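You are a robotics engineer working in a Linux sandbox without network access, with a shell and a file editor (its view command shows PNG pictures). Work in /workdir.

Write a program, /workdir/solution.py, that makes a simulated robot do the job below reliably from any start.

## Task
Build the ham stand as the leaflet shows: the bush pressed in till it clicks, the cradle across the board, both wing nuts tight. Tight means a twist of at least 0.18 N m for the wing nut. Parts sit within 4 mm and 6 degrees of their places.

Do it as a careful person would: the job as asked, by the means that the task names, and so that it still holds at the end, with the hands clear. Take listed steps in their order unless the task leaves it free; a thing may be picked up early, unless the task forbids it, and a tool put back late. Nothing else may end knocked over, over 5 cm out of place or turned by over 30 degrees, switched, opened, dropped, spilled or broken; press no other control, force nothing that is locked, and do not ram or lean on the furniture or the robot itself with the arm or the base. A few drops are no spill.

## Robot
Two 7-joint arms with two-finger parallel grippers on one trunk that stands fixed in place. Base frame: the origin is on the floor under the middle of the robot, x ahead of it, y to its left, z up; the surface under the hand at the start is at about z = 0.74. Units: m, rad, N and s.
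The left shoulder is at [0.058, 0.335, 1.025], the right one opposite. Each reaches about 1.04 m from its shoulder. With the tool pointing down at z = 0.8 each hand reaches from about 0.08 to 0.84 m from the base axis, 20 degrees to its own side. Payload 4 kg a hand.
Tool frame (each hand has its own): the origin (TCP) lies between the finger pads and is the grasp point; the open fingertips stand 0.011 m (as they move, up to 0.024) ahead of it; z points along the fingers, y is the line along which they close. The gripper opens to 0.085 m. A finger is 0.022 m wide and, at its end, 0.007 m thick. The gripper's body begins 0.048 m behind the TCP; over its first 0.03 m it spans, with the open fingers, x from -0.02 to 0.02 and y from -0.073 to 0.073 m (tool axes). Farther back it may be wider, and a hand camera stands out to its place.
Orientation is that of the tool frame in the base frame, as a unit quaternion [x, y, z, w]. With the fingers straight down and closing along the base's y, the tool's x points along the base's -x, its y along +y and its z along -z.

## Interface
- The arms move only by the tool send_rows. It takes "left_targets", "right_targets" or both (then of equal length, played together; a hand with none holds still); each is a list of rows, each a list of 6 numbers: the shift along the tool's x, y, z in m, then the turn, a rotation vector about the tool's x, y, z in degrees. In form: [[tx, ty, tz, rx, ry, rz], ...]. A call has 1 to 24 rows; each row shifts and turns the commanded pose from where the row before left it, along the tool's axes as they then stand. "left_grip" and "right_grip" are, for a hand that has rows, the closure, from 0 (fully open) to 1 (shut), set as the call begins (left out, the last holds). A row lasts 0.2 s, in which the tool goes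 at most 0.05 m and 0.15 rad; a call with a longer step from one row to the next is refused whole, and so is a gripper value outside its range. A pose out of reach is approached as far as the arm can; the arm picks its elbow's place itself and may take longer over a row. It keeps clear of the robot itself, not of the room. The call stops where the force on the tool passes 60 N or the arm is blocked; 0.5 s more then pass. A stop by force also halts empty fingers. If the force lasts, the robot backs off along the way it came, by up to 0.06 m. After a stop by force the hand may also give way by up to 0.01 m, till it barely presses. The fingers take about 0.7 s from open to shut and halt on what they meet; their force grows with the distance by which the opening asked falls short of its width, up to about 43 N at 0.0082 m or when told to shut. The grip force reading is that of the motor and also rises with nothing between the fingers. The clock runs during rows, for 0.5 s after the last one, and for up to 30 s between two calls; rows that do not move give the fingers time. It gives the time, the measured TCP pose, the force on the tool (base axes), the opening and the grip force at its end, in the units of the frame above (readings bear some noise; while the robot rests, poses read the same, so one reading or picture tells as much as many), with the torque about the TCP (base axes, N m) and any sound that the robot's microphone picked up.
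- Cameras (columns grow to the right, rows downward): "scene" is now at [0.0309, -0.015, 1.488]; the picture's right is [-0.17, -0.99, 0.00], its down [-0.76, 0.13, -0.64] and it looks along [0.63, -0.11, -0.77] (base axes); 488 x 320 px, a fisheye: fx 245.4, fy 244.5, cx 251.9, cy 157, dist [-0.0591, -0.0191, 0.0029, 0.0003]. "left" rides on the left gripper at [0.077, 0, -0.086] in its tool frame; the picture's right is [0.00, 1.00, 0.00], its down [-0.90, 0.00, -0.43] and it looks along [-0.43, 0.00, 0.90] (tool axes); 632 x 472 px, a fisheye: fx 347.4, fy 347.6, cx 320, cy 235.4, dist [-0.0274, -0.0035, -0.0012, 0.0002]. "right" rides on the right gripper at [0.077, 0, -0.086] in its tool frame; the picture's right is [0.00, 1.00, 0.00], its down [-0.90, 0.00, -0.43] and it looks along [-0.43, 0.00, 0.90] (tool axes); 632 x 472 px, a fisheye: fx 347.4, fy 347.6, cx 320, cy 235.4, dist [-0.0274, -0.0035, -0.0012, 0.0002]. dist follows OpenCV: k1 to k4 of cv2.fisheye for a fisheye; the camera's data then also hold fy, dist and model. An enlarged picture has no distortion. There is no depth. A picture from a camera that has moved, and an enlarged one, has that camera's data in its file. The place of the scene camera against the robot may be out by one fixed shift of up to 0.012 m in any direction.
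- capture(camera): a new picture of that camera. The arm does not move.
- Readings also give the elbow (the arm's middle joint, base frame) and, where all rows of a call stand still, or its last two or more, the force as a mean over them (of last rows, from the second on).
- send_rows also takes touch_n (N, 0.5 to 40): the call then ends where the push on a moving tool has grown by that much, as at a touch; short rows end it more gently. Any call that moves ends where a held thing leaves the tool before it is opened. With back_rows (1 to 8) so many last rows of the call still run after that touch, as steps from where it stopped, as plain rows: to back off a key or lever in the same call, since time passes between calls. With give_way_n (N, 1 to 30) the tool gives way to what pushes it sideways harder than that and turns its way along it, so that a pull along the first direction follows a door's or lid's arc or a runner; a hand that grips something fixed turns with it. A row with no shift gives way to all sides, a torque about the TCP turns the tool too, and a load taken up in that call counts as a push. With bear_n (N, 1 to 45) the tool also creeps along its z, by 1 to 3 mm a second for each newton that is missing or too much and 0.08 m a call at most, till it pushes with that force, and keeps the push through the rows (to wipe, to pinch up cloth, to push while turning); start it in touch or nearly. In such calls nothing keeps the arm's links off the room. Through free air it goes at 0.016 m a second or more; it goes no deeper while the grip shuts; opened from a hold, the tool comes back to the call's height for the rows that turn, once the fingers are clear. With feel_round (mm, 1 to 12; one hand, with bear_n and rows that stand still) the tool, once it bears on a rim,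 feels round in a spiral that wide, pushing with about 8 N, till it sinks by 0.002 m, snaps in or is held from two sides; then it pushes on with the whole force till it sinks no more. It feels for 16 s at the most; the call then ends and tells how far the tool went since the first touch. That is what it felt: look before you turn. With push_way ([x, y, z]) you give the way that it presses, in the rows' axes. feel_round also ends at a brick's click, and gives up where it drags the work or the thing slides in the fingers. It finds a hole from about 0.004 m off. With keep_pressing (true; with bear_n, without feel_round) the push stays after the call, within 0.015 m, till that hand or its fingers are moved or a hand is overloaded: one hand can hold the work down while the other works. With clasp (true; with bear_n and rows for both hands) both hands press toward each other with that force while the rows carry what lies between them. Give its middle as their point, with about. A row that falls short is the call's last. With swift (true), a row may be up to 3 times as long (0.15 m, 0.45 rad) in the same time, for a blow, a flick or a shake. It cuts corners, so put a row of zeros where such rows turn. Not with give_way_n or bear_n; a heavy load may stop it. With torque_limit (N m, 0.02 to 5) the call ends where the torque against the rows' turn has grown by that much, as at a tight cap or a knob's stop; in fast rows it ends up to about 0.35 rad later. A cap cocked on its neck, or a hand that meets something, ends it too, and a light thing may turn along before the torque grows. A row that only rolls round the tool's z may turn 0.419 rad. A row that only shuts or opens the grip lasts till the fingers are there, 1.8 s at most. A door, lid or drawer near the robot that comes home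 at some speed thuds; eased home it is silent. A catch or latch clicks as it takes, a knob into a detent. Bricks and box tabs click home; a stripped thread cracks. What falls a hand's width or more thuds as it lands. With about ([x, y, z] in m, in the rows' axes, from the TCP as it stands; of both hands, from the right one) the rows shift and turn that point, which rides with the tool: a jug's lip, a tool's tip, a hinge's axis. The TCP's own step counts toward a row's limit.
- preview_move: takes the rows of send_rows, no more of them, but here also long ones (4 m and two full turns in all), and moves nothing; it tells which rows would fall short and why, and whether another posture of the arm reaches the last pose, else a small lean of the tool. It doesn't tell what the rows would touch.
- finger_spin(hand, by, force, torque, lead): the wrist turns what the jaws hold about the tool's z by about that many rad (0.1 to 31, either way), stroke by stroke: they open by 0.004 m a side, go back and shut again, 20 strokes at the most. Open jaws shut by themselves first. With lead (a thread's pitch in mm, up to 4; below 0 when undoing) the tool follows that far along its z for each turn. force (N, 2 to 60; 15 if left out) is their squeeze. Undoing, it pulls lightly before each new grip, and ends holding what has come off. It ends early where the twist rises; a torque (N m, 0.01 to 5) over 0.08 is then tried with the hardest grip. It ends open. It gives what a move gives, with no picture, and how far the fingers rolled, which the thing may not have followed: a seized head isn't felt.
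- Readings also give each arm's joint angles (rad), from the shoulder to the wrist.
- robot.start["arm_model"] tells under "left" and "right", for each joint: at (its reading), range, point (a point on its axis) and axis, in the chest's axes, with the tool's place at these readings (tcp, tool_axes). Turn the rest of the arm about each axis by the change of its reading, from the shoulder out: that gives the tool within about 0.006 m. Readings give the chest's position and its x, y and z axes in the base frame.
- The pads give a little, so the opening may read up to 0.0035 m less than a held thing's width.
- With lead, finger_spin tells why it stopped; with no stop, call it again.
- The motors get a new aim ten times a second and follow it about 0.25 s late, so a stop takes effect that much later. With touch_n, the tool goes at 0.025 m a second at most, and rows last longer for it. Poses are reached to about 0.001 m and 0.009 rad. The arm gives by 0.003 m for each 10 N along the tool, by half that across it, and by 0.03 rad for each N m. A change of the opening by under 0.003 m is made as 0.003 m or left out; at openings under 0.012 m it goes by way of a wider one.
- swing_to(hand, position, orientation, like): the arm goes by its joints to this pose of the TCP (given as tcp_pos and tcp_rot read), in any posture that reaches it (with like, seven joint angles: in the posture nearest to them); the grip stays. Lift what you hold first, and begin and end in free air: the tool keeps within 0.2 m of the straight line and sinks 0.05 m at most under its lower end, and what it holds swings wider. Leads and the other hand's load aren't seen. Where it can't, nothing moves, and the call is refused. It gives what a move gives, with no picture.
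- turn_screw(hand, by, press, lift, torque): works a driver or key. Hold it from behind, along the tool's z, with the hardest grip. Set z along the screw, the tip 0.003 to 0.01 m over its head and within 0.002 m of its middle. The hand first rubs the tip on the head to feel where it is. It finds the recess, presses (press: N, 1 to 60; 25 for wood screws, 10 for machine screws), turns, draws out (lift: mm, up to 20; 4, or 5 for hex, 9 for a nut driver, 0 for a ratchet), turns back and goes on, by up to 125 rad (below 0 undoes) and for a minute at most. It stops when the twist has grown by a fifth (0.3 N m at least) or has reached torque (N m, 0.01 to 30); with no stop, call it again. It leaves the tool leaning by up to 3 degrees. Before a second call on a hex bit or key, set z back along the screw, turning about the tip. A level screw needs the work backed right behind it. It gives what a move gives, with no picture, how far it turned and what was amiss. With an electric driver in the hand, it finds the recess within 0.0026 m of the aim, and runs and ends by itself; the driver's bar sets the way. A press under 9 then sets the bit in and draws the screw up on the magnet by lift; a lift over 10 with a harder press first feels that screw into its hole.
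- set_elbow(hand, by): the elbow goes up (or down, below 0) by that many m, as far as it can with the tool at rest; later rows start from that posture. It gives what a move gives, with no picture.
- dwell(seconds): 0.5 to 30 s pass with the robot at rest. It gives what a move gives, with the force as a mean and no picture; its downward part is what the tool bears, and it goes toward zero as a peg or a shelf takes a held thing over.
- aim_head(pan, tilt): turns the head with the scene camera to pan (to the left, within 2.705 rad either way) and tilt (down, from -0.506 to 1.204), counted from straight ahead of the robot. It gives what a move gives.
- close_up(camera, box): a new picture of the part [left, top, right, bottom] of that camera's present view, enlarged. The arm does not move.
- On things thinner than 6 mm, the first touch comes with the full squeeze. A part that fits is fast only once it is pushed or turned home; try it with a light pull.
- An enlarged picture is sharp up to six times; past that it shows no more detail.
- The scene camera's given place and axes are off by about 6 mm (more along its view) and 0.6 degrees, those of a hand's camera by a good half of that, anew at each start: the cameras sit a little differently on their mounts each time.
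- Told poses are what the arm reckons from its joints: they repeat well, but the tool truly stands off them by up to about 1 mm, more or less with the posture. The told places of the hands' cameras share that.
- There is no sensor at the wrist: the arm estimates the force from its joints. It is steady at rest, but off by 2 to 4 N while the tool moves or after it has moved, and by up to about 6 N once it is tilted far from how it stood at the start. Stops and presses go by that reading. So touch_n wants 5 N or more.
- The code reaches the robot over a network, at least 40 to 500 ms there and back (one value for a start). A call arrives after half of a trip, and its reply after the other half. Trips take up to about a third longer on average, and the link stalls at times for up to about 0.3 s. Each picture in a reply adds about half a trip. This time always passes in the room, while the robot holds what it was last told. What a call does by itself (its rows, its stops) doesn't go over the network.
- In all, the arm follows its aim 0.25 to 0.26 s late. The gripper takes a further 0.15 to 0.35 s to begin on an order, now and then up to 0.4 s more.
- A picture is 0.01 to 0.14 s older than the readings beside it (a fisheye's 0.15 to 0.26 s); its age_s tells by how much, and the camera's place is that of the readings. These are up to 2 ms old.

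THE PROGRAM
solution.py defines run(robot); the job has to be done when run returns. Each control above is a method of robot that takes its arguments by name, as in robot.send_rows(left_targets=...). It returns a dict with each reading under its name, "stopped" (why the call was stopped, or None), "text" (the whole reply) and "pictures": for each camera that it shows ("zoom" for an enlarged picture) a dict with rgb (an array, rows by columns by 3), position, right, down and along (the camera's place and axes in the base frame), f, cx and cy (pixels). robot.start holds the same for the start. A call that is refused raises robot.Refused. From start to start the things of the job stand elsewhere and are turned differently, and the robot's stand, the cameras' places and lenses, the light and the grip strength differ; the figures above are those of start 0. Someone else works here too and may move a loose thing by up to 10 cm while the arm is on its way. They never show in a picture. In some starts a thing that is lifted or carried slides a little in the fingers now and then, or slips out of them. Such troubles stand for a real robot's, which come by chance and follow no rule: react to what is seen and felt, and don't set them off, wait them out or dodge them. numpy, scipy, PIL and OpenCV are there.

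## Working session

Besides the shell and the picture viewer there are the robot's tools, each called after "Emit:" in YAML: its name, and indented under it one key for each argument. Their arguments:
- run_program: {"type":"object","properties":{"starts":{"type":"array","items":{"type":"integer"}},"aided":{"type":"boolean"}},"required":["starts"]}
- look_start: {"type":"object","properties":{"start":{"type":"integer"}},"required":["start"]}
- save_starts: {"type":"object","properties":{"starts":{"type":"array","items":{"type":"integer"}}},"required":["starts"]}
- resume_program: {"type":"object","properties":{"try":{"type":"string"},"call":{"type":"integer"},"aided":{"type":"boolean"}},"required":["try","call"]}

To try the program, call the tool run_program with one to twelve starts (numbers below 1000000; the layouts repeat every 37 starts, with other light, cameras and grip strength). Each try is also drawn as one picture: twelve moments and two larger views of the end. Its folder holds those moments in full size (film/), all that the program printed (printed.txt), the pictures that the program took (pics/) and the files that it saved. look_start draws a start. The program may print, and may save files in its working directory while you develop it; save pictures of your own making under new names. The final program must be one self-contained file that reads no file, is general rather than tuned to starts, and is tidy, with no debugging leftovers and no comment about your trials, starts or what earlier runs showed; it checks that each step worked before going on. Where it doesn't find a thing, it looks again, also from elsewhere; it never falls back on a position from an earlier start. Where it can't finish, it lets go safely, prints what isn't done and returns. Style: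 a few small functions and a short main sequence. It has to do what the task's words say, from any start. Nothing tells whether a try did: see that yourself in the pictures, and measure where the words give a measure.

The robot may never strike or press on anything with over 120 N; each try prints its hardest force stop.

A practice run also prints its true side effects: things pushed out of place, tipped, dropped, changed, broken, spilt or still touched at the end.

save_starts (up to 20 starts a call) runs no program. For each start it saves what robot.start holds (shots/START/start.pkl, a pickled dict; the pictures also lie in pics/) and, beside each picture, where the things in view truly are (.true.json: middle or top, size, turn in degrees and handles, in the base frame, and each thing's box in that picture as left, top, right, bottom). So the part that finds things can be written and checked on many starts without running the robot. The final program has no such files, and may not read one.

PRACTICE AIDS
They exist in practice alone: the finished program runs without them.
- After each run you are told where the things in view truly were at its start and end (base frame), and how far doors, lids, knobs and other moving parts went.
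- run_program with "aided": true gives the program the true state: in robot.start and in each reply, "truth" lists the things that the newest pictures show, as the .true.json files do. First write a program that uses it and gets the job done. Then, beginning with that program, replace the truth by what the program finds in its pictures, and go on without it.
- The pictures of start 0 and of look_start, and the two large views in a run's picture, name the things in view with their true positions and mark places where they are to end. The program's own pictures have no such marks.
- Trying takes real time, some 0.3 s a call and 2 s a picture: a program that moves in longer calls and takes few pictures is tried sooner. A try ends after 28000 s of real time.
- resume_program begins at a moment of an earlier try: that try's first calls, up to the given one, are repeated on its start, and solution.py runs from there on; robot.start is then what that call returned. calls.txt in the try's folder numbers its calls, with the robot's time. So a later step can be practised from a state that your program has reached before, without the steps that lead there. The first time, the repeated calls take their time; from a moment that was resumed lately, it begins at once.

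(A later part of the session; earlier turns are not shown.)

```bash
cd /workdir; cat src/e_hand.py src/f_plan.py
```

```text
# ---------------------------------------------------------------- the things on the table

TABLE, TRAY_FLOOR = 0.74, 0.744


class Thing:
    """A thing of some kind at a pose; a part also has a seat on the board and the parts that bear it there."""

    def __init__(self, kind, seat=None, bearers=(), pose=None):
        self.kind, self.seat, self.bearers, self.pose = kind, seat, bearers, pose
        self.seated, self.fast, self.shunned = False, kind not in (BUSH, NUT), []

    @property
    def done(self):
        return self.seated and self.fast

    @property
    def points(self):
        return carry(self.pose, self.kind.solid.points)

    @property
    def middle(self):
        return carry(self.pose, self.kind.solid.middle)

    @property
    def shapes(self):
        return [] if self.pose is None else [(self.kind.solid, self.pose)]


class Relief:
    """The height of whatever stands on the table, to the millimetre; a low layer leaves out what only hangs over it."""

    CORNER, SHAPE, LOW = np.array([0.1, -0.9]), (1200, 1800, 2), TABLE + 0.097

    def __init__(self, things):
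        shapes = [shape for thing in things for shape in thing.shapes]
        self.blockers = [(solid, T) for solid, T in shapes if solid is not TRAY.solid]
        self.maps = {0: np.full(self.SHAPE, TABLE, np.float32)}
        for points in (carry(T, solid.skin) for solid, T in shapes):
            for layer in (1, 0)[:1 + (points[:, 2].min() < self.LOW + 3 * MM)]:
                np.maximum.at(self.maps[0][..., layer], self.cells(points), points[:, 2].astype(np.float32))

    def cells(self, points):
        return tuple(np.clip((points[..., i] - self.CORNER[i]) / MM, 0, self.SHAPE[i] - 1).astype(np.int32) for i in (0, 1))

    def height(self, points, margin=1):
        """The greatest height within a margin (mm) of each point."""
        if margin not in self.maps:
            self.maps[margin] = cv2.dilate(self.maps[0], np.ones((2 * margin + 1,) * 2, np.uint8))
        return self.maps[margin][(*self.cells(points), (points[..., 2] > self.LOW).astype(np.int32))]

    def room(self, poses, points, margin):
        """For each pose, how far the points that it carries stay above everything within the margin."""
        points = carry(poses.astype(np.float32), points.astype(np.float32))
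        return (points[..., 2] - self.height(points, margin)).min(-1)


class Trouble(Exception):
    """A step did not go as it should, and some things may not be where they are thought to be."""

    def __init__(self, what, *doubts):
        super().__init__(what)
        self.doubts = doubts


# ---------------------------------------------------------------- hands

CAMERA = shift(0.077, 0, -0.086) @ turn("y", -25.56) @ turn("z", 90)
DOWN = turn("y", 180)
EMPTY = 0.6 * MM
DICE = np.random.default_rng(0)
PLAIN_EXITS = list(product((0, 0.05), (0, 0.03, 0.07, 0.12, 0.18, 0.25), [0]))
ALL_EXITS = list(product((0, 0.02, 0.04, 0.09), (0, 0.05, 0.11, 0.19), (0, -0.08, 0.08)))
Station = namedtuple("Station", "pose angles toll")


def backed(T, distance):
    return T @ shift(z=-distance)


def straight(A, B):
    """Some poses on the straight way from one to another."""
    return np.array([between(A, B, part) for part in np.linspace(0, 1, int(norm(spot(B) - spot(A)) / (10 * MM)) + 9)])


class Hand:
    """One arm with its gripper and camera. It keeps its measured pose and what it holds."""

    def __init__(self, robot, name):
        self.robot, self.name, start = robot, name, robot.start
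        chest = shift(*start["chest position"])
        chest[:3, :3] = np.array(start["chest axes"]).T
        self.arm, self.lens, self.mount = Arm(start["arm_model"][name], chest), start["pictures"][name], CAMERA
        self.side = np.sign(self.arm.shoulder[1])
        self.home = shift(*self.arm.shoulder + [0.36, 0.1 * self.side, 0.06]) @ turn("z", 180) @ DOWN
        self.load, self.in_hand, self.origin, self.heard, self.refusals = None, None, None, "", []
        self.stand, self.drift, self.cramped = self.home, np.eye(4), False
        self.note(start)

    @property
    def fingers(self):
        return fingers(round(self.width / MM))

    @property
    def shapes(self):
        return [(self.fingers, self.pose), (BODY, self.pose)]

    @property
    def here(self):
        return Station(self.pose, self.angles, 0)

    def note(self, reply):
        """Takes in the readings."""
        rot, place, self.angles, self.width, self.force = (np.array(reply[f"{self.name}_{key}"]) for key in (
            "tcp_rot", "tcp_pos", "joint angles", "width", "wrist_force"))
        self.pose, self.reply = twist(np.r_[place, Rotation.from_quat(rot).as_rotvec()]), reply
        self.heard += "".join(line for line in reply["text"].splitlines() if line.startswith("heard"))
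        self.parted = "left the tool" in str(reply.get("stopped"))
        if self.load:
            self.load.pose = self.pose @ self.in_hand
            if self.width < EMPTY or self.parted:
                raise Trouble(f"the {self.load.kind.name} slipped", self.load)

    def hold(self, pose):
        """Notes where the load is."""
        self.in_hand, self.load.pose = inv(self.pose) @ pose, pose

    def reached(self, T):
        return not self.reply["stopped"] and norm(spot(T) - spot(self.pose)) < 15 * MM

    def targets(self, rows):
        return {self.name + "_targets": np.c_[np.array(rows)[:, :3], np.degrees(np.array(rows)[:, 3:])].tolist()}

    def send(self, rows, **options):
        self.note(self.robot.send_rows(**self.targets(rows), **options))

    def glide(self, *poses, pace=30 * MM, wary=False, **options):
        """Goes straight from pose to pose, by so much a row, if wary only where in reach; gives whether it got there."""
        path = [self.pose]
        for A, B in zip((self.pose, *poses), poses):
            count = int(max(norm(spot(B) - spot(A)) / pace, swivel(A, B) / 7)) + 1
            path += [between(A, B, (step + 1) / count) for step in range(count)]
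        for first in range(0, len(path) - 1, 24):
            leg = path[first:first + 25]
            rows = [untwist(inv(a) @ b) for a, b in zip(leg, leg[1:])]
            if wary and "fall short" in self.robot.preview_move(**self.targets(rows))["text"]:
                trace("declined", first, len(path))
                return False
            self.send(rows, **options)
            if not self.reached(leg[-1]):
                self.cramped = "out of reach" in self.reply["text"]
                return False
        return True

    def go(self, *poses, **options):
        if not (self.glide(*poses, **options) or self.parted and self.glide(*poses, **options)):
            raise Trouble(f"the {self.name} arm was held up")

    def roll(self, degrees, pace, **options):
        count = int(abs(degrees) / pace) + 1
        self.send([np.radians([0, 0, 0, 0, 0, degrees / count])] * count, **options)

    def open(self, opening):
        """Sets the opening, in millimetres."""
        if abs(self.width / MM - opening) > 1.5 or not opening:
            self.send([np.zeros(6)], **{self.name + "_grip": float(max(0, 1 - opening / 85.3))})

    def settle(self):
        self.note(self.robot.dwell(seconds=0.5))

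    def hull(self):
        """Points on the hand and its load, in the tool frame."""
        load = carry(self.in_hand, self.load.kind.solid.points[::3]) if self.load else np.zeros((0, 3))
        return np.vstack([self.fingers.points, BODY_SKIN, load])

    def is_free(self, path, relief, least):
        """Whether a path is no tighter than its ends, of which the last has some room."""
        rooms = [relief.room(path, hull, margin) for hull, margin in ((self.hull(), 0), (self.hull(), 3), (BODY_SKIN, 9))]
        return all(room[-1] > least and room.min() >= min(room[[0, -1]].min(), 5 * MM) - 1e-4 for room in rooms)

    def can_glide(self, A, B, relief, near, least=-np.inf):
        """Whether the straight way is free, and in reach in about the posture that the arm has."""
        path = straight(A, B)
        angles, cost = self.arm.posture(thinned(path[:0:-1], 8), near)
        return np.isfinite(cost) and np.abs(angles - near).max() < 1.5 and self.is_free(path, relief, least)

    def arc(self, first, last, count):
        """The tool's poses while the joints turn evenly from one station to another."""
        part = np.linspace(0, 1, count)[:, None]
        path = self.arm.tool_pose(first.angles + part * (last.angles - first.angles))
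        ends = [np.r_[spot(T) - spot(P), untwist(T @ inv(P))[3:]] for T, P in ((first.pose, path[0]), (last.pose, path[-1]))]
        return np.array([nudged(T, mend) for T, mend in zip(path, (1 - part) * ends[0] + part * ends[1])])

    def can_swing(self, first, last, relief):
        path = self.arc(first, last, 30)
        stray = norm(spot(path) - np.linspace(spot(first.pose), spot(last.pose), 30), axis=1).max()
        sinks = path[[0, -1], 2, 3].min() - path[:, 2, 3].min()
        return stray < 0.19 and sinks < 0.045 and self.room_along(path, relief) > 20 * MM

    def room_along(self, path, relief):
        return relief.room(path, self.hull()[::2], 20).min()

    def withdrawn(self, T, height):
        """The pose raised, and drawn towards the shoulder as far as the arm's length asks."""
        way = spot(backed(raised(T, height), self.arm.lengths[2])) - self.arm.shoulder
        excess = norm(way[:2]) - np.sqrt(max(0.71 ** 2 - way[2] ** 2, 0))
        return shift(*-way[:2] / norm(way[:2]) * np.clip(excess, 0, height), height) @ T

    @cached_property
    def stations(self):
        """Easy postures high over the table, to swing by."""
        places = self.arm.shoulder + np.array([[0.3, 0.08, -0.05], [0.32, -0.1, -0.05]]) * [1, self.side, 1]
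        trunks = self.arm.postures(np.array([at(place, DOWN) for place in places]))[0][:, 2, :4]
        wrists = [(0, 1.3), (0, 0.6), *product((-1.5, 1.5), (-1, -0.45, 0.45, 1))]
        angles = np.array([np.r_[trunk, wrist, roll] for trunk, wrist, roll in product(trunks, wrists, (-2, 0, 2))])
        return [Station(T, q, 0) for T, q in zip(self.arm.tool_pose(angles), angles)]

    def exits(self, T, angles, relief, moves, toll=0):
        """Stations with room to swing that are a straight way off a pose: back, up and to the side."""
        poses = [shift(y=aside) @ self.withdrawn(backed(T, back), up) for back, up, aside in moves]
        roomy = relief.room(np.array(poses), self.hull(), 20) > 21 * MM
        return [Station(T, angles, toll)] * int(roomy[0]) + [
            Station(P, self.arm.posture([P], angles)[0], toll + 0.8 + 7 * norm(spot(P) - spot(T)))
            for P, free in zip(poses[1:], roomy[1:]) if free and self.can_glide(T, P, relief, angles)]

    def route(self, starts, goals, relief):
        """The quickest chain of swings from a start to a goal, as its stations; empty where there is none."""
        def time(a, b):
            return 2 + 3 * np.abs(a.angles - b.angles).max() + b.toll

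        stations = goals + self.stations + starts
        ahead = [0] * len(goals) + [min(time(a, goal) for goal in goals) for a in stations[len(goals):]]
        heap, done = [(a.toll, a.toll, [i]) for i, a in enumerate(starts, len(stations) - len(starts))], set()
        for _ in range(1500):
            if not heap:
                break
            _, spent, way = heapq.heappop(heap)
            leg = [stations[i] for i in way[-2:]]
            if way[-1] in done or len(leg) > 1 and (self.refused(*leg) or not self.can_swing(*leg, relief)):
                continue
            if way[-1] < len(goals):
                return [stations[i] for i in way]
            done.add(way[-1])
            for i, b in enumerate(goals + self.stations):
                heapq.heappush(heap, (spent + time(leg[-1], b) + ahead[i], spent + time(leg[-1], b), way + [i]))
        return []

    def refused(self, a, b):
        return any(np.abs(np.r_[a.angles, b.angles] - swing).max() < 0.3 for swing in self.refusals)

    def way_to(self, T, postures, relief):
        """The stations that lead to a pose in one of some postures; empty where there are none."""
        for moves in (PLAIN_EXITS, ALL_EXITS):
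            goals = [goal for angles, cost in postures for goal in self.exits(T, angles, relief, moves, 3 * cost)]
            way = goals and self.route(self.exits(self.pose, self.angles, relief, moves), goals, relief)
            if way:
                break
        return way

    def travel(self, T, relief, then=()):
        """Goes through free air to a pose, in a posture that also suits those that follow; gives whether it could."""
        self.stand, self.drift = T, np.eye(4)
        for _ in range(12):
            if self.cramped:
                self.ease(relief)
            postures = self.arm.choices([T, *then], self.angles)
            alike = postures and np.abs(postures[0][0] - self.angles).max() < 0.7
            if alike and self.can_glide(self.pose, T, relief, self.angles):
                self.go(T)
                return True
            way = self.way_to(T, postures, relief)
            if way:
                self.approach(way[0].pose)
                if all(self.cross(station, relief) for station in way[1:]):
                    self.approach(T)
                    return True
            elif not (self.cornered(relief) and self.wriggle(relief)):
                trace("noway", len(postures))
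                break
        return False

    def cornered(self, relief):
        """Whether no route leads to the easy stations."""
        return not self.route(self.exits(self.pose, self.angles, relief, ALL_EXITS), self.stations, relief)

    def wriggle(self, relief):
        """Glides to some pose nearby that has more room and suits the arm better; gives whether it found one."""
        poses = np.array([nudged(self.pose, six) for six in DICE.uniform(-1, 1, (600, 6)) * np.repeat([0.12, 0.6], 3)])
        angles, cost = self.arm.postures(poses)
        cost = (cost + np.abs(angles - self.angles).max(2)).min(1) - 20 * np.minimum(relief.room(poses, self.hull(), 20), 0.15)
        trace("wriggle", self.name, self.angles, spot(self.pose), np.sort(cost)[:3])
        return any(self.is_free(straight(self.pose, T), relief, 6 * MM) and self.glide(T, wary=True, touch_n=12)
                   for T in poses[np.argsort(cost)[:100]])

    def ease(self, relief):
        """Frees an arm that has fallen short: swings it to an easier posture, or else wriggles."""
        poses = [self.withdrawn(self.pose, up) for up in (0, 0.05, 0.1)]
        easy = [Station(T, angles, 0) for T in poses for angles, _ in self.arm.choices([T], self.angles)]
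        trace("ease", self.name, self.angles, spot(self.pose), len(easy))
        if not any(self.can_swing(self.here, station, relief) and self.swing(station) for station in easy):
            self.wriggle(relief)
        self.cramped = False

    def approach(self, T):
        if norm(spot(T) - spot(self.pose)) > 3 * MM:
            self.go(T)

    def reach(self, T, relief, then=()):
        if not self.travel(T, relief, then):
            raise Trouble(f"the {self.name} arm finds no free way")

    def park(self, relief):
        """Goes aside with the fingers down, turned as the wrist likes it."""
        poses = np.array([self.home @ turn("z", yaw) for yaw in range(0, 360, 30)])
        angles, cost = self.arm.postures(poses)
        self.reach(poses[(cost + np.abs(angles - self.angles).max(2)).min(1).argmin()], relief)

    def swing(self, station):
        """Goes to a station by the joints; gives whether the robot took that on."""
        trace("swing", self.name, self.angles, station.angles)
        try:
            self.note(self.robot.swing_to(hand=self.name, position=spot(station.pose).tolist(), like=station.angles.tolist(),
                                          orientation=Rotation.from_matrix(station.pose[:3, :3]).as_quat().tolist()))
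        except self.robot.Refused:
            return False
        if self.reply["stopped"]:
            raise Trouble(f"the {self.name} arm was held up")
        return True

    def cross(self, station, relief):
        """Swings to a station or, if that is declined, glides along the same arc; gives whether it got there.

        The arm may stand in another posture than was planned, so the arc is checked once more from where it is.
        """
        start, steps = self.here, int(np.abs(station.angles - self.angles).max() / 0.1) + 2
        if self.room_along(self.arc(start, station, 30), relief) < 15 * MM:
            trace("recheck", self.name, self.angles, station.angles)
            return False
        if not self.swing(station):
            self.glide(*self.arc(start, station, steps)[1:], wary=True)
            trace("arc", self.angles, six(inv(station.pose) @ self.pose), self.reply["stopped"])
        if self.reached(station.pose) and swivel(self.pose, station.pose) < 5:
            return True
        self.refusals.append(np.r_[start.angles, station.angles])
        return False

    def view(self, points, blockers=(), widest=330):
        """An enlarged picture round some points, in which the fingers and other shapes may be in the way."""
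        self.settle()
        picture = close_up(self.robot, self.name, self.lens, carry(inv(self.pose @ self.mount), points), widest)
        self.pose = at(spot(self.pose), camera_pose(picture) @ inv(CAMERA))
        return View(picture, self.drift @ self.pose @ self.mount, [(self.fingers, self.pose), (PALM, self.pose), *blockers])

    def calibrate(self):
        """Finds how the camera sits on the hand from where it sees the finger pads."""
        views, pads = [], []
        for opening in (21, 76):
            self.open(opening)
            self.settle()
            pads.append(pad_sides(self.width / MM))
            corners = carry(inv(CAMERA), pads[-1].points)
            views.append(View(close_up(self.robot, self.name, self.lens, corners, 330, 30), np.eye(4)))
        T, match, _ = fit(views, pads, inv(CAMERA), freedom(3, 0.3))
        if match > 0.6:
            self.mount = inv(T)
        return match


def camera_pose(picture):
    T = shift(*picture["position"])
    T[:3, :3] = Rotation.from_matrix(np.array([picture[axis] for axis in ("right", "down", "along")]).T).as_matrix()
    return T


def close_up(robot, camera, lens, points, widest, border=12):
    """The camera's enlarged picture round points that are given in its own frame."""
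    aside = norm(points[:, :2], axis=1, keepdims=True) + 1e-9
    off_axis = np.arctan2(aside, points[:, 2:])
    pixels = lens["f"] * points[:, :2] / aside * off_axis * (1 + lens["dist"][0] * off_axis ** 2) + [lens["cx"], lens["cy"]]
    size = np.array(lens["rgb"].shape[1::-1])
    low, high = np.clip(pixels.min(0), 0, size), np.clip(pixels.max(0), 0, size)
    side = np.clip((high - low).max() + 2 * border, size[0] / 6, min(widest, size[1]))
    corner = np.clip((low + high - side) / 2, 0, size - side)
    return robot.close_up(camera=camera, box=np.r_[corner, corner + side].astype(int).tolist())["pictures"]["zoom"]


# ---------------------------------------------------------------- choosing grips

STANDOFF, LIFT = 50 * MM, 35 * MM


def clearance(relief, tools, width):
    """What it costs in nearness to other things to open, come in and close at these tool poses (inf: a collision)."""
    points = np.vstack([fingers(opening).points for opening in (width, opening_for(width))])
    points = points[(points[:, 2] > 0) | (np.arange(len(points)) % 3 == 0)]
    cost = np.full(len(tools), np.inf)
    free = np.flatnonzero(relief.room(tools, np.vstack([points, BODY_SKIN])[::11], 1) > -MM)
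    for hull, margin, least in ((BODY_SKIN, 9, 7 * MM), (points, 1, -MM)):
        for stage in (tools, backed(tools, STANDOFF), raised(tools, LIFT)):
            free = free[relief.room(stage[free], hull, margin) > least]
    cost[free] = np.clip(1 - relief.room(tools[free], points, 3) / (3.5 * MM), 0, 1.2) * 1.5
    return cost


def tool_costs(hand, tools, widths, relief, rise=LIFT, lean=50):
    """How awkward it is for a hand to take or leave something at each of some tool poses (inf: impossible)."""
    tilt = np.degrees(np.arccos(np.clip(-tools[..., 2, 2], -1, 1)))
    cost = (tilt / lean) ** 2
    wrist = spot(backed(tools, hand.arm.lengths[2]))
    cost[(tilt > 95) | (norm(wrist - hand.arm.shoulder, axis=-1) > 0.75) | (wrist[..., 0] < 0.24)] = np.inf
    for width in np.unique(widths):
        some = np.isfinite(cost) & (widths == width)
        cost[some] += clearance(relief, tools[some], width)
    some = np.isfinite(cost)
    stages = (tools[some], raised(tools[some], rise), backed(tools[some], STANDOFF))
    cost[some] += np.max([hand.arm.postures(stage)[1] for stage in stages], 0).min(1)
    return cost


def grip_costs(hands, kind, poses, *more):
    """For each hand and grip, how awkward it is with the part at the best of some poses, and that pose."""
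    grips, widths, dislike = kind.grips
    costs = np.array([tool_costs(hand, poses[:, None] @ grips, widths, *more) for hand in hands])
    return costs.min(1) + dislike, poses[costs.argmin(1)]


Move = namedtuple("Move", "hand thing grip source goal seats")


def plan(bench, thing, seats=True):
    """The next move of a part on the cheapest way to its seat, directly or by stops on the table; or else to any stop."""
    kind, hands, relief = thing.kind, bench.hands, bench.relief(thing, *bench.hands)
    taking, sources = grip_costs(hands, kind, thing.pose @ kind.twins, relief)
    for hand, tool in thing.shunned:
        tools = sources[hands.index(hand)] @ kind.grips[0]
        taking[hands.index(hand)] += 4 * np.exp(-norm(tools[:, :3, 1:3] - tool[:3, 1:3], axis=(1, 2)) / 0.4)
    ends = [grip_costs(hands, kind, bench.board.pose @ thing.seat @ kind.seatings, relief, kind.rise, kind.lean)]
    if not seats or (taking + ends[0][0]).min() > 9:
        ends += [grip_costs(hands, kind, stop @ kind.twins, relief) for stop in stops_for(kind, bench.board, relief)]
    putting = np.array([costs for costs, _ in ends])
    left = np.r_[0, np.full(len(ends) - 1, np.inf)]
    for _ in range(3):
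        onward = (putting + left[:, None, None]).min(0)
        left[1:] = (putting[1:] + onward).min((1, 2)) + 5
    total = taking + putting + (left if seats else np.r_[np.inf, np.zeros(len(ends) - 1)])[:, None, None]
    end, h, grip = np.unravel_index(total.argmin(), total.shape)
    trace("plan", kind.name, hands[h].name, kind.grips[1][grip], grip, end == 0, total.min(), angle((sources[h, grip] @ kind.grips[0][grip])[:3, 2], -UP), angle((ends[end][1][h, grip] @ kind.grips[0][grip])[:3, 2], -UP))
    if np.isinf(total.min()):
        return None
    return Move(hands[h], thing, grip, sources[h, grip], ends[end][1][h, grip], end == 0)


def next_move(bench, thing):
    """The next move of a part or, where no hand gets at it, one that takes a loose neighbour out of the way."""
    points = thinned(carry(thing.pose, thing.kind.solid.points), 60)[:, None, :2]
    gaps = {part: norm(points - carry(part.pose, part.kind.solid.points)[:, :2], axis=2).min()
            for part in bench.parts if part.pose is not None and not part.seated and part is not thing}
    for part in [thing] + sorted((part for part in gaps if gaps[part] < 50 * MM), key=gaps.get):
        move = plan(bench, part, seats=part is thing)
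        if move:
            return move
    return None


def stops_for(kind, board, relief):
    """Free places in front of the board to put a part down in, in every way that it can lie."""
    sides = np.clip([0.03, -0.04, 0.1], board.pose[1, 3] - 0.13, board.pose[1, 3] + 0.13)
    stops = [shift(board.pose[0, 3] - 0.15, y, TABLE) @ lay for y in sides for lay in np.vstack(kind.lays(30))]
    room = relief.room(np.array(stops), kind.solid.points[::4], 15)
    return [stop for stop, free in zip(stops, room > -0.5 * MM) if free]


def pushing_tools(points, line):
    """Tool poses of many leans in which the shut fingertips, just over the ground, touch some points from behind."""
    tools = np.array([turn("z", bearing) @ turn("x", tilt) @ DOWN @ turn("z", roll) @ shift(z=-fingertip(0))
                      for tilt, bearing, roll in product((8, 25, 42, 55, 68), range(0, 360, 30), range(0, 360, 30))])
    tips, middle = carry(tools, fingers(0).points), points.mean(0)
    lift = points[:, 2].min() + 2 * MM - tips[..., 2].min(1, keepdims=True)
    front = np.where(tips[..., 2] + lift < points[:, 2].max(), tips @ line, -1).max(1, keepdims=True)
    tools[:, :3, 3] += middle * [1, 1, 0] + lift * UP + (((points - middle) @ line).min() - front) * line
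    return np.vstack([shift(*aside * MM * np.cross(line, UP)) @ tools for aside in (0, -8, 8)])


def plan_push(bench, thing):
    """The push that brings a part to where it is easiest to grip: the hand, its first and last pose, and the way."""
    relief, full, points = bench.relief(thing, *bench.hands), bench.relief(*bench.hands), thing.points
    ground, choices = points[:, 2].min(), [(np.inf,)]
    for bearing, length in product(range(0, 360, 30), (10 * MM, 22 * MM, 45 * MM, 80 * MM)):
        line = turn("z", bearing)[:3, 0]
        rooms = relief.room(np.array([shift(*along * line) for along in np.linspace(0, length, 9)]), points, 1)
        if rooms.min() < min(rooms[0], 0) - 5 * MM:
            continue
        way, fall, tools = length * line, max(rooms[-1], 0), pushing_tools(points, line)
        moved = shift(*way - fall * UP) @ thing.pose
        there = min(grip_costs(bench.hands, thing.kind, moved @ thing.kind.twins, relief)[0].min(), 20)
        there += 40 * sum(np.maximum(relief.height(points + way, margin) - ground, 0).mean() for margin in (20, 50))
        there += 30 * norm(spot(moved) - [0.5, 0, ground]) + 30 * length + 100 * fall + DICE.uniform(0, 3)
        stages = [shift(*along * line) @ tools for along in (-6 * MM, length / 2, length)]
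        for hand in bench.hands:
            cost = np.mean([tool_costs(hand, stage, 0, around) for stage, around in zip(stages, (full, relief, relief))], 0)
            choices.append((there + cost.min() / 2, hand, stages[0][cost.argmin()], stages[-1][cost.argmin()], way))
    return min(choices, key=lambda choice: choice[0])[1:]
```

```bash
cd /workdir; cat src/g_bench.py src/h_skills.py
```

```text
# ---------------------------------------------------------------- the bench

def parts_in_order():
    """The parts in the leaflet's order, each with its seat on the board and the places on other parts that bear it."""
    def place(x, y, z, yaw=0):
        return shift(x * MM, y * MM, z * MM) @ turn("z", yaw)

    bush = Thing(BUSH, place(0, -125, -14))
    uprights = [Thing(UPRIGHT, place(42, 135, -16, 180)), Thing(UPRIGHT, place(-42, 135, -16))]
    grooves = [(upright, np.array([5, 0, 156]) * MM) for upright in uprights]
    studs = [(upright, np.array([-3, 0, 232]) * MM) for upright in uprights]
    return [Thing(DISH, place(0, 10, -5.1)), bush, Thing(CRADLE, place(0, -125, -7), [(bush, 23 * MM * UP)]), *uprights,
            Thing(BRACE, place(0, 135, 80), grooves), Thing(SADDLE, place(0, 135, 140), studs),
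            *(Thing(SLEEVE, place(x, 135, 166), [stud]) for x, stud in zip((45, -45), studs)),
            Thing(BAR, place(0, 135, 196), studs),
            *(Thing(NUT, place(x, 135, 209.8), [stud]) for x, stud in zip((45, -45), studs))]


class Bench:
    """The robot's hands and all that it knows to be on the table."""

    def __init__(self, robot):
        self.robot, self.hands = robot, [Hand(robot, "left"), Hand(robot, "right")]
        self.board, self.trays, self.parts = Thing(BOARD), [Thing(TRAY), Thing(TRAY)], parts_in_order()
        self.leaflet, self.holder = Thing(LEAFLET), Thing(HOLDER)
        self.battens = {kind: Thing(BATTENS[kind]) for kind in BATTENS}
        self.things = [self.board, *self.trays, self.leaflet, self.holder, *self.parts, *self.battens.values()]
        self.stocked, self.doubts, self.voids, self.mishaps = False, [], [], 0

    @property
    def undone(self):
        return [part for part in self.parts if not part.done]

    def relief(self, *left_out):
        """The relief of all things and hands but some; a hand's load is left out with it."""
        left_out += tuple(hand.load for hand in self.hands if hand in left_out)
        return Relief([thing for thing in self.things + self.hands if thing not in left_out])

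    def doubt(self, *things):
        self.doubts += [thing for thing in things if thing not in self.doubts]

    def other(self, hand):
        return self.hands[hand is self.hands[0]]

    def shift_board(self, pose):
        for part in self.parts:
            if part.seated:
                part.pose = pose @ inv(self.board.pose) @ part.pose
        self.board.pose = pose

    def make_way(self, hand):
        """Takes the other hand aside."""
        other = self.other(hand)
        if norm(spot(other.pose) - spot(other.home)) > 0.02:
            other.park(self.relief(other))


# ---------------------------------------------------------------- looking closely

SEEN, SURE = 0.55, 0.65
FROM_ABOVE = [(0, 0.3, 0), (12, 0.3, 0.4), (24, 0.3, 1.4), (36, 0.3, 3.2)]
FROM_ASIDE = [(55, 0.24, 0), (67, 0.24, 0.2), (45, 0.29, 0.8), (58, 0.3, 0.8), (70, 0.3, 1), (35, 0.34, 2)]


def vantage(bench, hands, points, stands):
    """Brings the handiest camera to a free view of some points; gives its hand, or None where none gets there.

    A stand is a tilt from straight above, a distance and how little it is liked.
    """
    relief, poses, dislikes, choices = bench.relief(*hands), [], [], []
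    for (tilt, distance, dislike), bearing in product(stands, range(0, 360, 20)):
        eye = shift(*points.mean(0)) @ turn("z", bearing) @ turn("x", tilt) @ DOWN @ shift(z=-distance)
        blind = np.mean([hidden(thinned(points, 40), carry(eye, [side, 0, 0]), relief.blockers) for side in (-0.06, 0.06)])
        poses += [eye @ turn("z", roll) @ turn("y", 13) @ shift(*-spot(CAMERA)) for roll in range(0, 360, 30)]
        dislikes += [dislike + 12 * blind + DICE.uniform(0, 3 * bool(bench.mishaps))] * 12
    poses = np.array(poses)
    hull = np.vstack([fingers(85).points[::4], BODY_SKIN])
    room = [relief.room(raised(poses @ shift(y=side), 10 * MM), hull, 20) for side in (-0.06, 0, 0.06)]
    dislikes = np.array(dislikes) + 2 * np.sum(np.less(room, 20 * MM), 0) + 4 * np.abs(poses[:, 2, 1])
    dislikes[room[1] <= 35 * MM] = np.inf
    for hand in hands:
        angles, cost = hand.arm.postures(poses)
        cost = (cost + 0.4 * np.abs(angles - hand.angles).max(2)).min(1) + dislikes
        if len(hands) == 1:
            cost[((poses @ CAMERA)[:, 1, 3] - points[:, 1].mean()) * hand.side < 0.1] = np.inf
        choices += [(cost[i], hand, poses[i]) for i in np.argsort(cost)[:4] if np.isfinite(cost[i])]
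    for cost, hand, T in sorted(choices, key=lambda choice: choice[0]):
        trace("vantage", hand.name, cost, spot(T @ CAMERA) - points.mean(0), T[:3, 0])
        if len(hands) > 1:
            bench.make_way(hand)
        hand.open(85)
        if hand.travel(T, bench.relief(hand)):
            return hand
    return None


def look(hand, points, relief, views=()):
    """Makes up a pair of pictures of some points, from either side of the hand's stand."""
    views, step = list(views), max(35 * MM, 0.25 * norm(spot(hand.stand @ hand.mount) - points.mean(0)))
    first = 1 if carry(inv(hand.stand), spot(hand.pose))[1] > -step / 2 else -1
    for side, up in ((1, 10), (-1, 10), (1, 35), (-1, 35), (-0.7, 0), (0.7, 0), (0, 0), (0, 40)):
        T = hand.withdrawn(hand.stand @ shift(y=first * side * step), up * MM)
        apart = all(norm(spot(T @ hand.mount) - spot(view.pose)) > 0.68 * step for view in views)
        if len(views) < 2 and apart and hand.can_glide(hand.pose, T, relief, hand.angles, 6 * MM):
            hand.glide(T)
            views.append(hand.view(points, relief.blockers))
    return views or [hand.view(points, relief.blockers)]


def hover(kind, T, relief):
    """How far a part is over the ground under its foot, and over the highest thing under it."""
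    points = carry(T, kind.solid.skin)
    gaps = points[:, 2] - relief.height(points)
    return np.percentile(gaps[points[:, 2] < points[:, 2].min() + 2 * MM], 70), np.percentile(gaps, 1)


def grounded(kind, T, views, relief):
    """A pose moved along the line of sight till the part stands on the ground, and till it rests on what is under it."""
    ray = carry(T, kind.solid.middle) - np.mean([spot(view.pose) for view in views], 0)
    return [shift(*-gap * ray / min(ray[2], -0.5 * norm(ray))) @ T for gap in np.clip(hover(kind, T, relief), -0.03, 0.03)]


def measure(views, kind, guess, relief):
    """Fits a part that lies about there to some views: level on the ground, else level, else leaning in any way."""
    middle, level = carry(guess, kind.solid.middle), kind.levelled(guess)[0]
    low, high = grounded(kind, level, views, relief)
    leans = [turn(turn("z", bearing)[:3, 0], lean) for lean, bearing in product((11, 24), range(0, 360, 45))]
    leaning = [grounded(kind, shift(*middle) @ lean @ shift(*-middle) @ guess, views, relief)[1] for lean in leans]
    ways = [([low], 3, (4, 4, 0.3), (0.05, 0.05, 4), 0, 0.97), ([level, high], 2, 4, (0.05, 0.05, 4), 0.04, 0.93),
            ([guess], 3, 4, 6, 0.19, 0.78), (leaning, 1, 3, 4, 0.2, 0.7)]
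    best, lead = None, -1
    for starts, tries, mm, degrees, doubt, enough in ways:
        if lead < enough:
            found = max((fit(views, kind.solid, T, freedom(mm, degrees, pivot=T[:3, :3] @ kind.solid.middle), tries)
                         for T in starts), key=lambda found: found.evidence)
            if found.match - doubt > lead:
                best, lead = found, found.match - doubt
    level = kind.levelled(best.pose)[0]
    trace("measure", views, kind.solid, *best[:2], guess)
    return best._replace(pose=level) if kind is NUT and swivel(level, best.pose) < 10 else best


def identify(views, kind, guess, relief):
    """Measures a part, in another way round than guessed where the views clearly speak for that."""
    first, *others = (measure(views, kind, pose, relief) for pose in kind.lookalikes(guess))
    return max([first] + [other for other in others if outweighs(other, first)], key=lambda found: found.evidence)


def outweighs(one, other):
    return one.evidence > other.evidence + 0.1 * abs(other.evidence) + 3


def examine(bench, hand, thing):
    """Measures from close by where a part is; gives the pictures."""
    views = look(hand, thing.points, bench.relief(hand))
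    T, match, _ = identify(views, thing.kind, thing.pose, bench.relief(thing, *bench.hands))
    if match < SEEN:
        raise Trouble(f"the {thing.kind.name} is not where it was", thing)
    thing.pose = T
    return views


def find_load(hand, views, blur):
    """Finds a hand's load in some views, where it was gripped or where it has slid to."""
    kind, guess = hand.load.kind, hand.pose @ hand.in_hand
    askew = 7 if kind is NUT else 0.4
    gripped, slid = (fit(views, kind.solid, guess, freedom(np.hypot((mm, 0.3, mm), blur), degrees, hand.pose,
                                                           spot(hand.pose) - spot(guess)), tries)
                     for mm, degrees, tries in ((1, (0.4, 1.2, 0.4), 3), (4, (askew, 8, askew), 6)))
    best = slid if outweighs(slid, gripped) else gripped
    trace("load", views, kind.solid, *best[:2], guess, gripped[1:], slid[1:])
    if best.match < SEEN:
        raise Trouble(f"the {kind.name} is not in the fingers as it was")
    return best.pose


def check_load(hand):
    """Measures with its own camera how the part sits in a hand."""
    points = hand.load.points
    hand.hold(find_load(hand, [hand.view(points[points[:, 2] < hand.pose[2, 3] + 20 * MM], widest=420)], 0.3))


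# ---------------------------------------------------------------- taking and putting

def pick(bench, move):
    """Comes over a part, looks where it lies, grips and lifts it; gives whether the grip still suited."""
    hand, thing = move.hand, move.thing
    G, width = (column[move.grip] for column in thing.kind.grips[:2])
    thing.pose, T = move.source, move.source @ G
    thing.shunned.append((hand, T))
    bench.make_way(hand)
    hand.open(opening_for(width))
    hand.reach(backed(T, STANDOFF), bench.relief(hand), [T, raised(T, LIFT)])
    examine(bench, hand, thing)
    around, tools = bench.relief(hand, thing), np.array([raised(thing.pose @ G, lift * MM) for lift in (0, 0.5, 1, 1.5)])
    tools = tools[np.isfinite(clearance(around, tools, width))]
    if not len(tools) or swivel(thing.pose, move.source) > 20:
        return False
    hand.reach(backed(tools[0], STANDOFF), bench.relief(hand), tools[:1])
    if not hand.glide(tools[0], pace=5 * MM, touch_n=9):
        raise Trouble(f"something is in the way to the {thing.kind.name}", thing)
    if around.room(tools[:1], fingers(width).points, 1)[0] < 1.5 * MM:
        feel_ground(hand)
    hand.open(0)
    trace("gripped", hand.width / MM, width, six(inv(thing.pose @ G) @ hand.pose), hand.force)
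    if not max((width - 5) * MM, EMPTY) < hand.width < (width + 2) * MM:
        bench.voids += [thing.middle] * int(hand.width < EMPTY)
        release(hand)
        raise Trouble(f"the fingers missed the {thing.kind.name}", thing)
    off = untwist(inv(hand.pose) @ thing.pose @ G) * [1, 0, 1, 0, 1, 0]
    hand.load, hand.in_hand, hand.origin = thing, twist(off) @ inv(G), thing.pose
    hand.go(raised(hand.pose, LIFT), pace=12 * MM)
    return True


def feel_ground(hand):
    """Brings the fingertips right down to the ground, for a part that hardly stands over it."""
    trace("ground?", hand.pose[2, 3] / MM)
    if not hand.glide(raised(hand.pose, -5 * MM), pace=0.8 * MM, touch_n=5):
        trace("ground!", hand.pose[2, 3] / MM, hand.force)
        hand.glide(raised(hand.pose, MM))
    trace("ground.", hand.pose[2, 3] / MM, hand.force)


def release(hand):
    hand.load = None
    hand.open(opening_for(round(hand.width / MM) + 1))
    hand.go(backed(hand.pose, STANDOFF), pace=15 * MM)


def lower(hand, level, force, pace=2 * MM):
    """Lowers the load straight down to a level or till it is borne; gives how far over that level it stays."""
    hand.glide(raised(hand.pose, level - hand.load.pose[2, 3]), pace=pace, touch_n=force)
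    return hand.load.pose[2, 3] - level


def set_down(bench, hand, pose):
    T = pose @ inv(hand.in_hand)
    hand.reach(raised(T, LIFT), bench.relief(hand), [T, backed(T, STANDOFF)])
    check_load(hand)
    hand.go(raised(pose @ inv(hand.in_hand), 4 * MM), pace=12 * MM)
    lower(hand, pose[2, 3] - 2.5 * MM, 6)
    release(hand)


def put_aside(bench, hand):
    """Puts a load on the table or back where it lay, feeling for the touch, however it may sit in the fingers."""
    kind, relief = hand.load.kind, bench.relief(*bench.hands)
    poses = np.array([stop @ twin for stop in stops_for(kind, bench.board, relief) for twin in kind.twins] + [hand.origin])
    tools = poses @ inv(hand.in_hand)
    for i in [*np.argsort(tool_costs(hand, tools, round(hand.width / MM), relief))[:3], -1]:
        bench.make_way(hand)
        if hand.travel(raised(tools[i], LIFT), bench.relief(hand), [tools[i]]):
            lower(hand, poses[i, 2, 3] - 10 * MM, 6, 4 * MM)
            return release(hand)
    raise Trouble(f"there is nowhere to put the {kind.name}")


def sweep_out(bench, thing):
    """Pushes a part that no hand can grip towards open ground with the shut fingertips."""
    push = plan_push(bench, thing)
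    if push:
        hand, first, last, way = push
        bench.make_way(hand)
        hand.open(0)
        hand.reach(backed(first, STANDOFF), bench.relief(hand), [first, last])
        if hand.glide(first, pace=5 * MM, touch_n=9):
            hand.glide(last, pace=3 * MM, touch_n=9)
            thing.pose = shift(*way) @ thing.pose
        trace("pushed", hand.name, way / MM, six(inv(last) @ hand.pose), angle(first[:3, 2], -UP))
        hand.go(backed(hand.pose, STANDOFF), pace=15 * MM)


# ---------------------------------------------------------------- fitting

def lower_part(kind):
    return kind.solid.points[kind.solid.points[:, 2] < 70 * MM]


def find_seat(bench, thing, views):
    """Measures the board, or the parts that are to bear this one, and gives the seat's pose."""
    board = bench.board
    if not thing.bearers:
        tie = freedom((5, 5, 1.5), (0.05, 0.05, 1.5), pivot=board.pose[:3, :3] @ spot(thing.seat))
        T, match, _ = fit(views, BOARD.solid, board.pose, tie)
        trace("board", views, board.kind.solid, T, match, board.pose)
        if match < SEEN:
            raise Trouble("the board is not where it was", board)
        bench.shift_board(at([*spot(T)[:2], board.pose[2, 3]], levelled(T, STANDING)))
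        return T @ thing.seat
    for bearer, mark in thing.bearers:
        tie = freedom((3, 3, 1.5), 0.7, pivot=bearer.pose[:3, :3] @ mark)
        T, match, _ = fit(views, bearer.kind.solid, bearer.pose, tie)
        trace("bearer", views, bearer.kind.solid, T, match, bearer.pose)
        if match < SEEN:
            raise Trouble(f"the {bearer.kind.name} is not where it was", bearer)
        bearer.pose = T
    seen = np.array([carry(bearer.pose, mark) for bearer, mark in thing.bearers])
    drawn = np.array([carry(board.pose @ bearer.seat, mark) for bearer, mark in thing.bearers])
    trace("span", norm(seen[-1] - seen[0]) / MM, (seen - drawn) / MM)
    yaw = heading(seen[-1] - seen[0]) - heading(drawn[-1] - drawn[0])
    return shift(*seen.mean(0)) @ turn("z", yaw) @ shift(*-drawn.mean(0)) @ board.pose @ thing.seat


def sight(bench, hand):
    """Has the free hand measure the load and its seat in the same pictures; gives the seat's pose."""
    thing, eye = hand.load, bench.other(hand)
    seat, foot = bench.board.pose @ thing.seat, lower_part(thing.kind)
    points = np.vstack([carry(thing.pose, foot), carry(raised(seat, thing.kind.depth / 2), foot)])
    if not vantage(bench, [eye], points, FROM_ASIDE):
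        raise Trouble(f"no camera gets to see the place of the {thing.kind.name}")
    views = look(eye, np.vstack([points, square(spot(seat), 35 * MM)]), bench.relief(eye))
    T = find_load(hand, views, 1.8)
    eye.drift = shift(*spot(hand.pose) - spot(T @ inv(hand.in_hand)))
    hand.hold(eye.drift @ T)
    for view in views:
        view.pose = eye.drift @ view.pose
    return find_seat(bench, thing, views)


def twice(step, bench, *arguments):
    """Runs a step that only looks, and once more, from elsewhere, if it fails."""
    try:
        return step(bench, *arguments)
    except Trouble as trouble:
        trace("TROUBLE", "once:", trouble)
        bench.mishaps += 1
        return step(bench, *arguments)


def square(centre, half):
    return centre + np.array(list(product((-half, half), (-half, half), (0,))))


def poise(hand, pose):
    """Brings the load to a pose, and again from a little above while its foot is off to the side."""
    T = pose @ inv(hand.in_hand)
    hand.glide(raised(T, max(hand.pose[2, 3] - T[2, 3], 0) + 2 * MM), T, pace=5 * MM, touch_n=12)
    for _ in range(3):
        miss = spot(pose) - spot(hand.load.pose)
        trace("poise", six(inv(pose) @ hand.load.pose))
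        if norm(miss[:2]) < 0.4 * MM or hand.reply["stopped"]:
            return
        T = shift(*0.6 * miss) @ hand.pose
        hand.go(raised(T, 3 * MM), T, pace=2 * MM)


def peck(hand, seat, tries):
    """Lowers the load into the mouth of its seat, each time where that most likely is after the misses so far."""
    spots = spot(seat) + np.array(list(product(np.arange(-2.4, 2.5, 0.15), np.arange(-2.4, 2.5, 0.15), [0]))) * MM
    likely = 1 / (1 + (norm(spots - spot(seat), axis=1) / (1.2 * MM)) ** 2)
    mouth = seat[2, 3] + hand.load.kind.depth
    for _ in range(tries):
        aim = spots[likely.argmax()]
        poise(hand, at(np.r_[aim[:2], mouth + 2.5 * MM], seat))
        left = lower(hand, mouth - 7 * MM, 6)
        trace("peck", (aim - spot(seat)) / MM, six(inv(seat) @ hand.load.pose), hand.force, hand.reply["stopped"])
        if 7 * MM - left > min(hand.load.kind.depth / 2, 3.5 * MM):
            return True
        likely *= 1 - 0.85 * np.exp(-(norm((spots - spot(hand.load.pose))[:, :2], axis=1) / (0.75 * MM)) ** 3)
        hand.go(raised(hand.pose, 5 * MM))
    return False


def insert(bench, hand, twin):
    """Brings the load down into its seat and gives the seat's pose."""
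    kind = hand.load.kind
    for tries in (4, 10, 16):
        check_load(hand)
        seat = twice(sight, bench, hand) @ twin
        if peck(hand, seat, tries):
            if kind.depth > 15 * MM:
                lower(hand, seat[2, 3] + 4 * MM, 14, 5 * MM)
                trace("slide", six(inv(seat) @ hand.load.pose), hand.force, hand.reply["stopped"])
            lower(hand, seat[2, 3] - 3 * MM, 9)
            trace("down", six(inv(seat) @ hand.load.pose), hand.force, hand.reply["stopped"])
            return seat
        hand.go(raised(seat @ inv(hand.in_hand), kind.rise))
    raise Trouble(f"the {kind.name} does not go in")


def seat_part(bench, hand, pose):
    """Carries the load to its seat, lets it go there and has the other hand look whether it sits."""
    thing, eye, T = hand.load, bench.other(hand), pose @ inv(hand.in_hand)
    hand.reach(raised(T, thing.kind.rise), bench.relief(hand), [T, backed(T, STANDOFF)])
    hand.heard = ""
    seat = insert(bench, hand, inv(bench.board.pose @ thing.seat) @ pose)
    bench.doubt(thing)
    release(hand)
    thing.fast |= thing.kind is BUSH and "snap" in hand.heard
    views = look(eye, carry(seat, thing.kind.solid.points), bench.relief(eye))
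    T, match, _ = best_fit(views, thing.kind.solid, (thing.pose, seat), freedom((1.5, 1.5, 4), 1.5))
    trace("seated", views, thing.kind.solid, T, match, seat)
    if match < SEEN or not sits(thing.kind, T, seat):
        raise Trouble(f"the {thing.kind.name} is not in its seat")
    bench.doubts.remove(thing)
    thing.pose, thing.seated = T, True


def sits(kind, T, seat):
    """Whether a part is in a seat; the bush may still stand proud of it."""
    off = (carry(T, kind.solid.middle) - carry(seat, kind.solid.middle)) / MM
    skew = min(kind.skew(T, seat @ seating) for seating in kind.seatings)
    return norm(off[:2]) < 5 and -7 < off[2] < (8 if kind is BUSH else 4) and skew < (16 if kind is NUT else 5)


# ---------------------------------------------------------------- making fast

def press_home(bench, bush):
    """Presses on the bush with the shut fingertips, harder each time, till it snaps in."""
    hand, T = upright_over(bench, carry(bush.pose, [0, 0, BUSH.solid.high[2]]), 0)
    bench.make_way(hand)
    hand.open(0)
    hand.reach(raised(T, 12 * MM), bench.relief(hand), [T])
    hand.heard = ""
    hand.glide(raised(T, -5 * MM), pace=2 * MM, touch_n=6)
    for force in (15, 25, 35, 45):
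        if "snap" not in hand.heard:
            hand.send(np.zeros((10, 6)), bear_n=force, push_way=(-hand.pose[2, :3]).tolist())
            trace("press", force, spot(hand.pose) / MM, hand.force, hand.reply["stopped"])
    hand.glide(raised(hand.pose, STANDOFF))
    if "snap" not in hand.heard:
        raise Trouble("the bush does not click", bush)
    bush.pose, bush.fast = at([*spot(bush.pose)[:2], (bench.board.pose @ bush.seat)[2, 3]], bush.pose), True


def upright_over(bench, point, opening):
    """The hand and tool pose that bring the fingertips to a point most nearly from above, the wrist's roll midway."""
    choices = []
    for hand, tilt in product(bench.hands, range(0, 26, 3)):
        T = shift(*point) @ turn(np.cross(point - hand.arm.shoulder, UP), tilt) @ DOWN @ shift(z=-fingertip(opening * MM))
        poses = np.array([T @ turn("z", roll) for roll in range(0, 360, 10)])
        angles, cost = hand.arm.postures(poses)
        cost = (np.maximum(cost, hand.arm.postures(backed(poses, LIFT))[1]) + 3 * np.abs(angles[..., 6])).min(1)
        choices.append((cost.min() + (tilt / 10) ** 2, hand, poses[cost.argmin()]))
    return min(choices, key=lambda choice: choice[0])[1:]


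FORK, FORK_DEPTH, FORK_PLAY, STROKE, TWIST = 21, 8 * MM, 33, 122, 0.3


def rolled(A, B):
    """How far B is turned against A round A's z."""
    return heading((inv(A) @ B)[:3, 0])


def follow_nut(nut, views, mm, degrees):
    T, match, _ = fit(views, NUT.solid, nut.pose, freedom(mm, (0.3, 0.3, degrees)))
    trace("nut", views, NUT.solid, T, match, nut.pose)
    if match < SEEN:
        raise Trouble("the wing nut is not to be seen on its stud", nut)
    nut.pose = T


def stroke(hand, nut, midway):
    """Sets the jaws over a nut's wings like a fork and turns it; gives after how far its twist stopped them, or None."""
    T = at(carry(nut.pose, FORK_DEPTH * UP) - fingertip(FORK * MM) * midway[:3, 2], midway)
    start = (rolled(T, nut.pose) + STROKE) % 180 - STROKE
    hand.roll(start - rolled(T, hand.pose), 20)
    hand.go(backed(T, 18 * MM) @ turn("z", start), T @ turn("z", start), pace=9 * MM, touch_n=9)
    hand.roll(STROKE - start, 10.5, torque_limit=TWIST)
    stopped, end = hand.reply["stopped"], rolled(T, hand.pose)
    trace("stroke", start, end, stopped, hand.reply[hand.name + "_moment"] @ hand.pose[:3, 2], hand.width / MM, hand.force)
    for _ in range(2 if stopped else 0):
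        hand.roll(end - 25 - rolled(T, hand.pose), 10)
    hand.stand = backed(at(spot(T), hand.pose), LIFT)
    hand.go(hand.stand)
    nut.pose = at(spot(nut.pose), turn("z", -max(end - start - FORK_PLAY - 10 * bool(stopped), 0)) @ nut.pose)
    return end - start - FORK_PLAY if "torque" in str(stopped) else None


def screw_down(bench, nut):
    """Turns a nut till its twist stops a stroke, and the next one at once, and looks whether it is down on the bar."""
    hand, midway = upright_over(bench, carry(nut.pose, FORK_DEPTH * UP), FORK)
    bench.make_way(hand)
    hand.open(FORK)
    rolls = [midway @ turn("z", roll) for roll in np.linspace(-STROKE, STROKE, 11)]
    hand.reach(backed(midway, LIFT), bench.relief(hand), rolls)
    points, stops = square(carry(nut.pose, FORK_DEPTH * UP), 22 * MM), [None]
    follow_nut(nut, look(hand, points, bench.relief(hand)), (4, 4, 2), 25)
    hand.go(hand.stand)
    for _ in range(20):
        stops.append(stroke(hand, nut, midway))
        tight = None not in stops[-2:] and -5 < stops[-1] < 32
        if tight:
            break
        follow_nut(nut, [hand.view(points, bench.relief(hand).blockers)], (1.5, 1.5, 1), 12)
    views, bar = look(hand, points, bench.relief(hand)), next(part for part in bench.parts if part.kind is BAR)
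    follow_nut(nut, views, 1.5, 12)
    T = fit(views, BAR.solid, bar.pose, freedom(2, 0.5)).pose
    gap = nut.pose[2, 3] - carry(T, BAR.solid.middle)[2] - 4 * MM
    trace("bar", views, BAR.solid, T, 1.0, bar.pose, gap / MM)
    if not tight or gap > 2.8 * MM:
        raise Trouble("the wing nut is not tight")
    nut.fast = True
```

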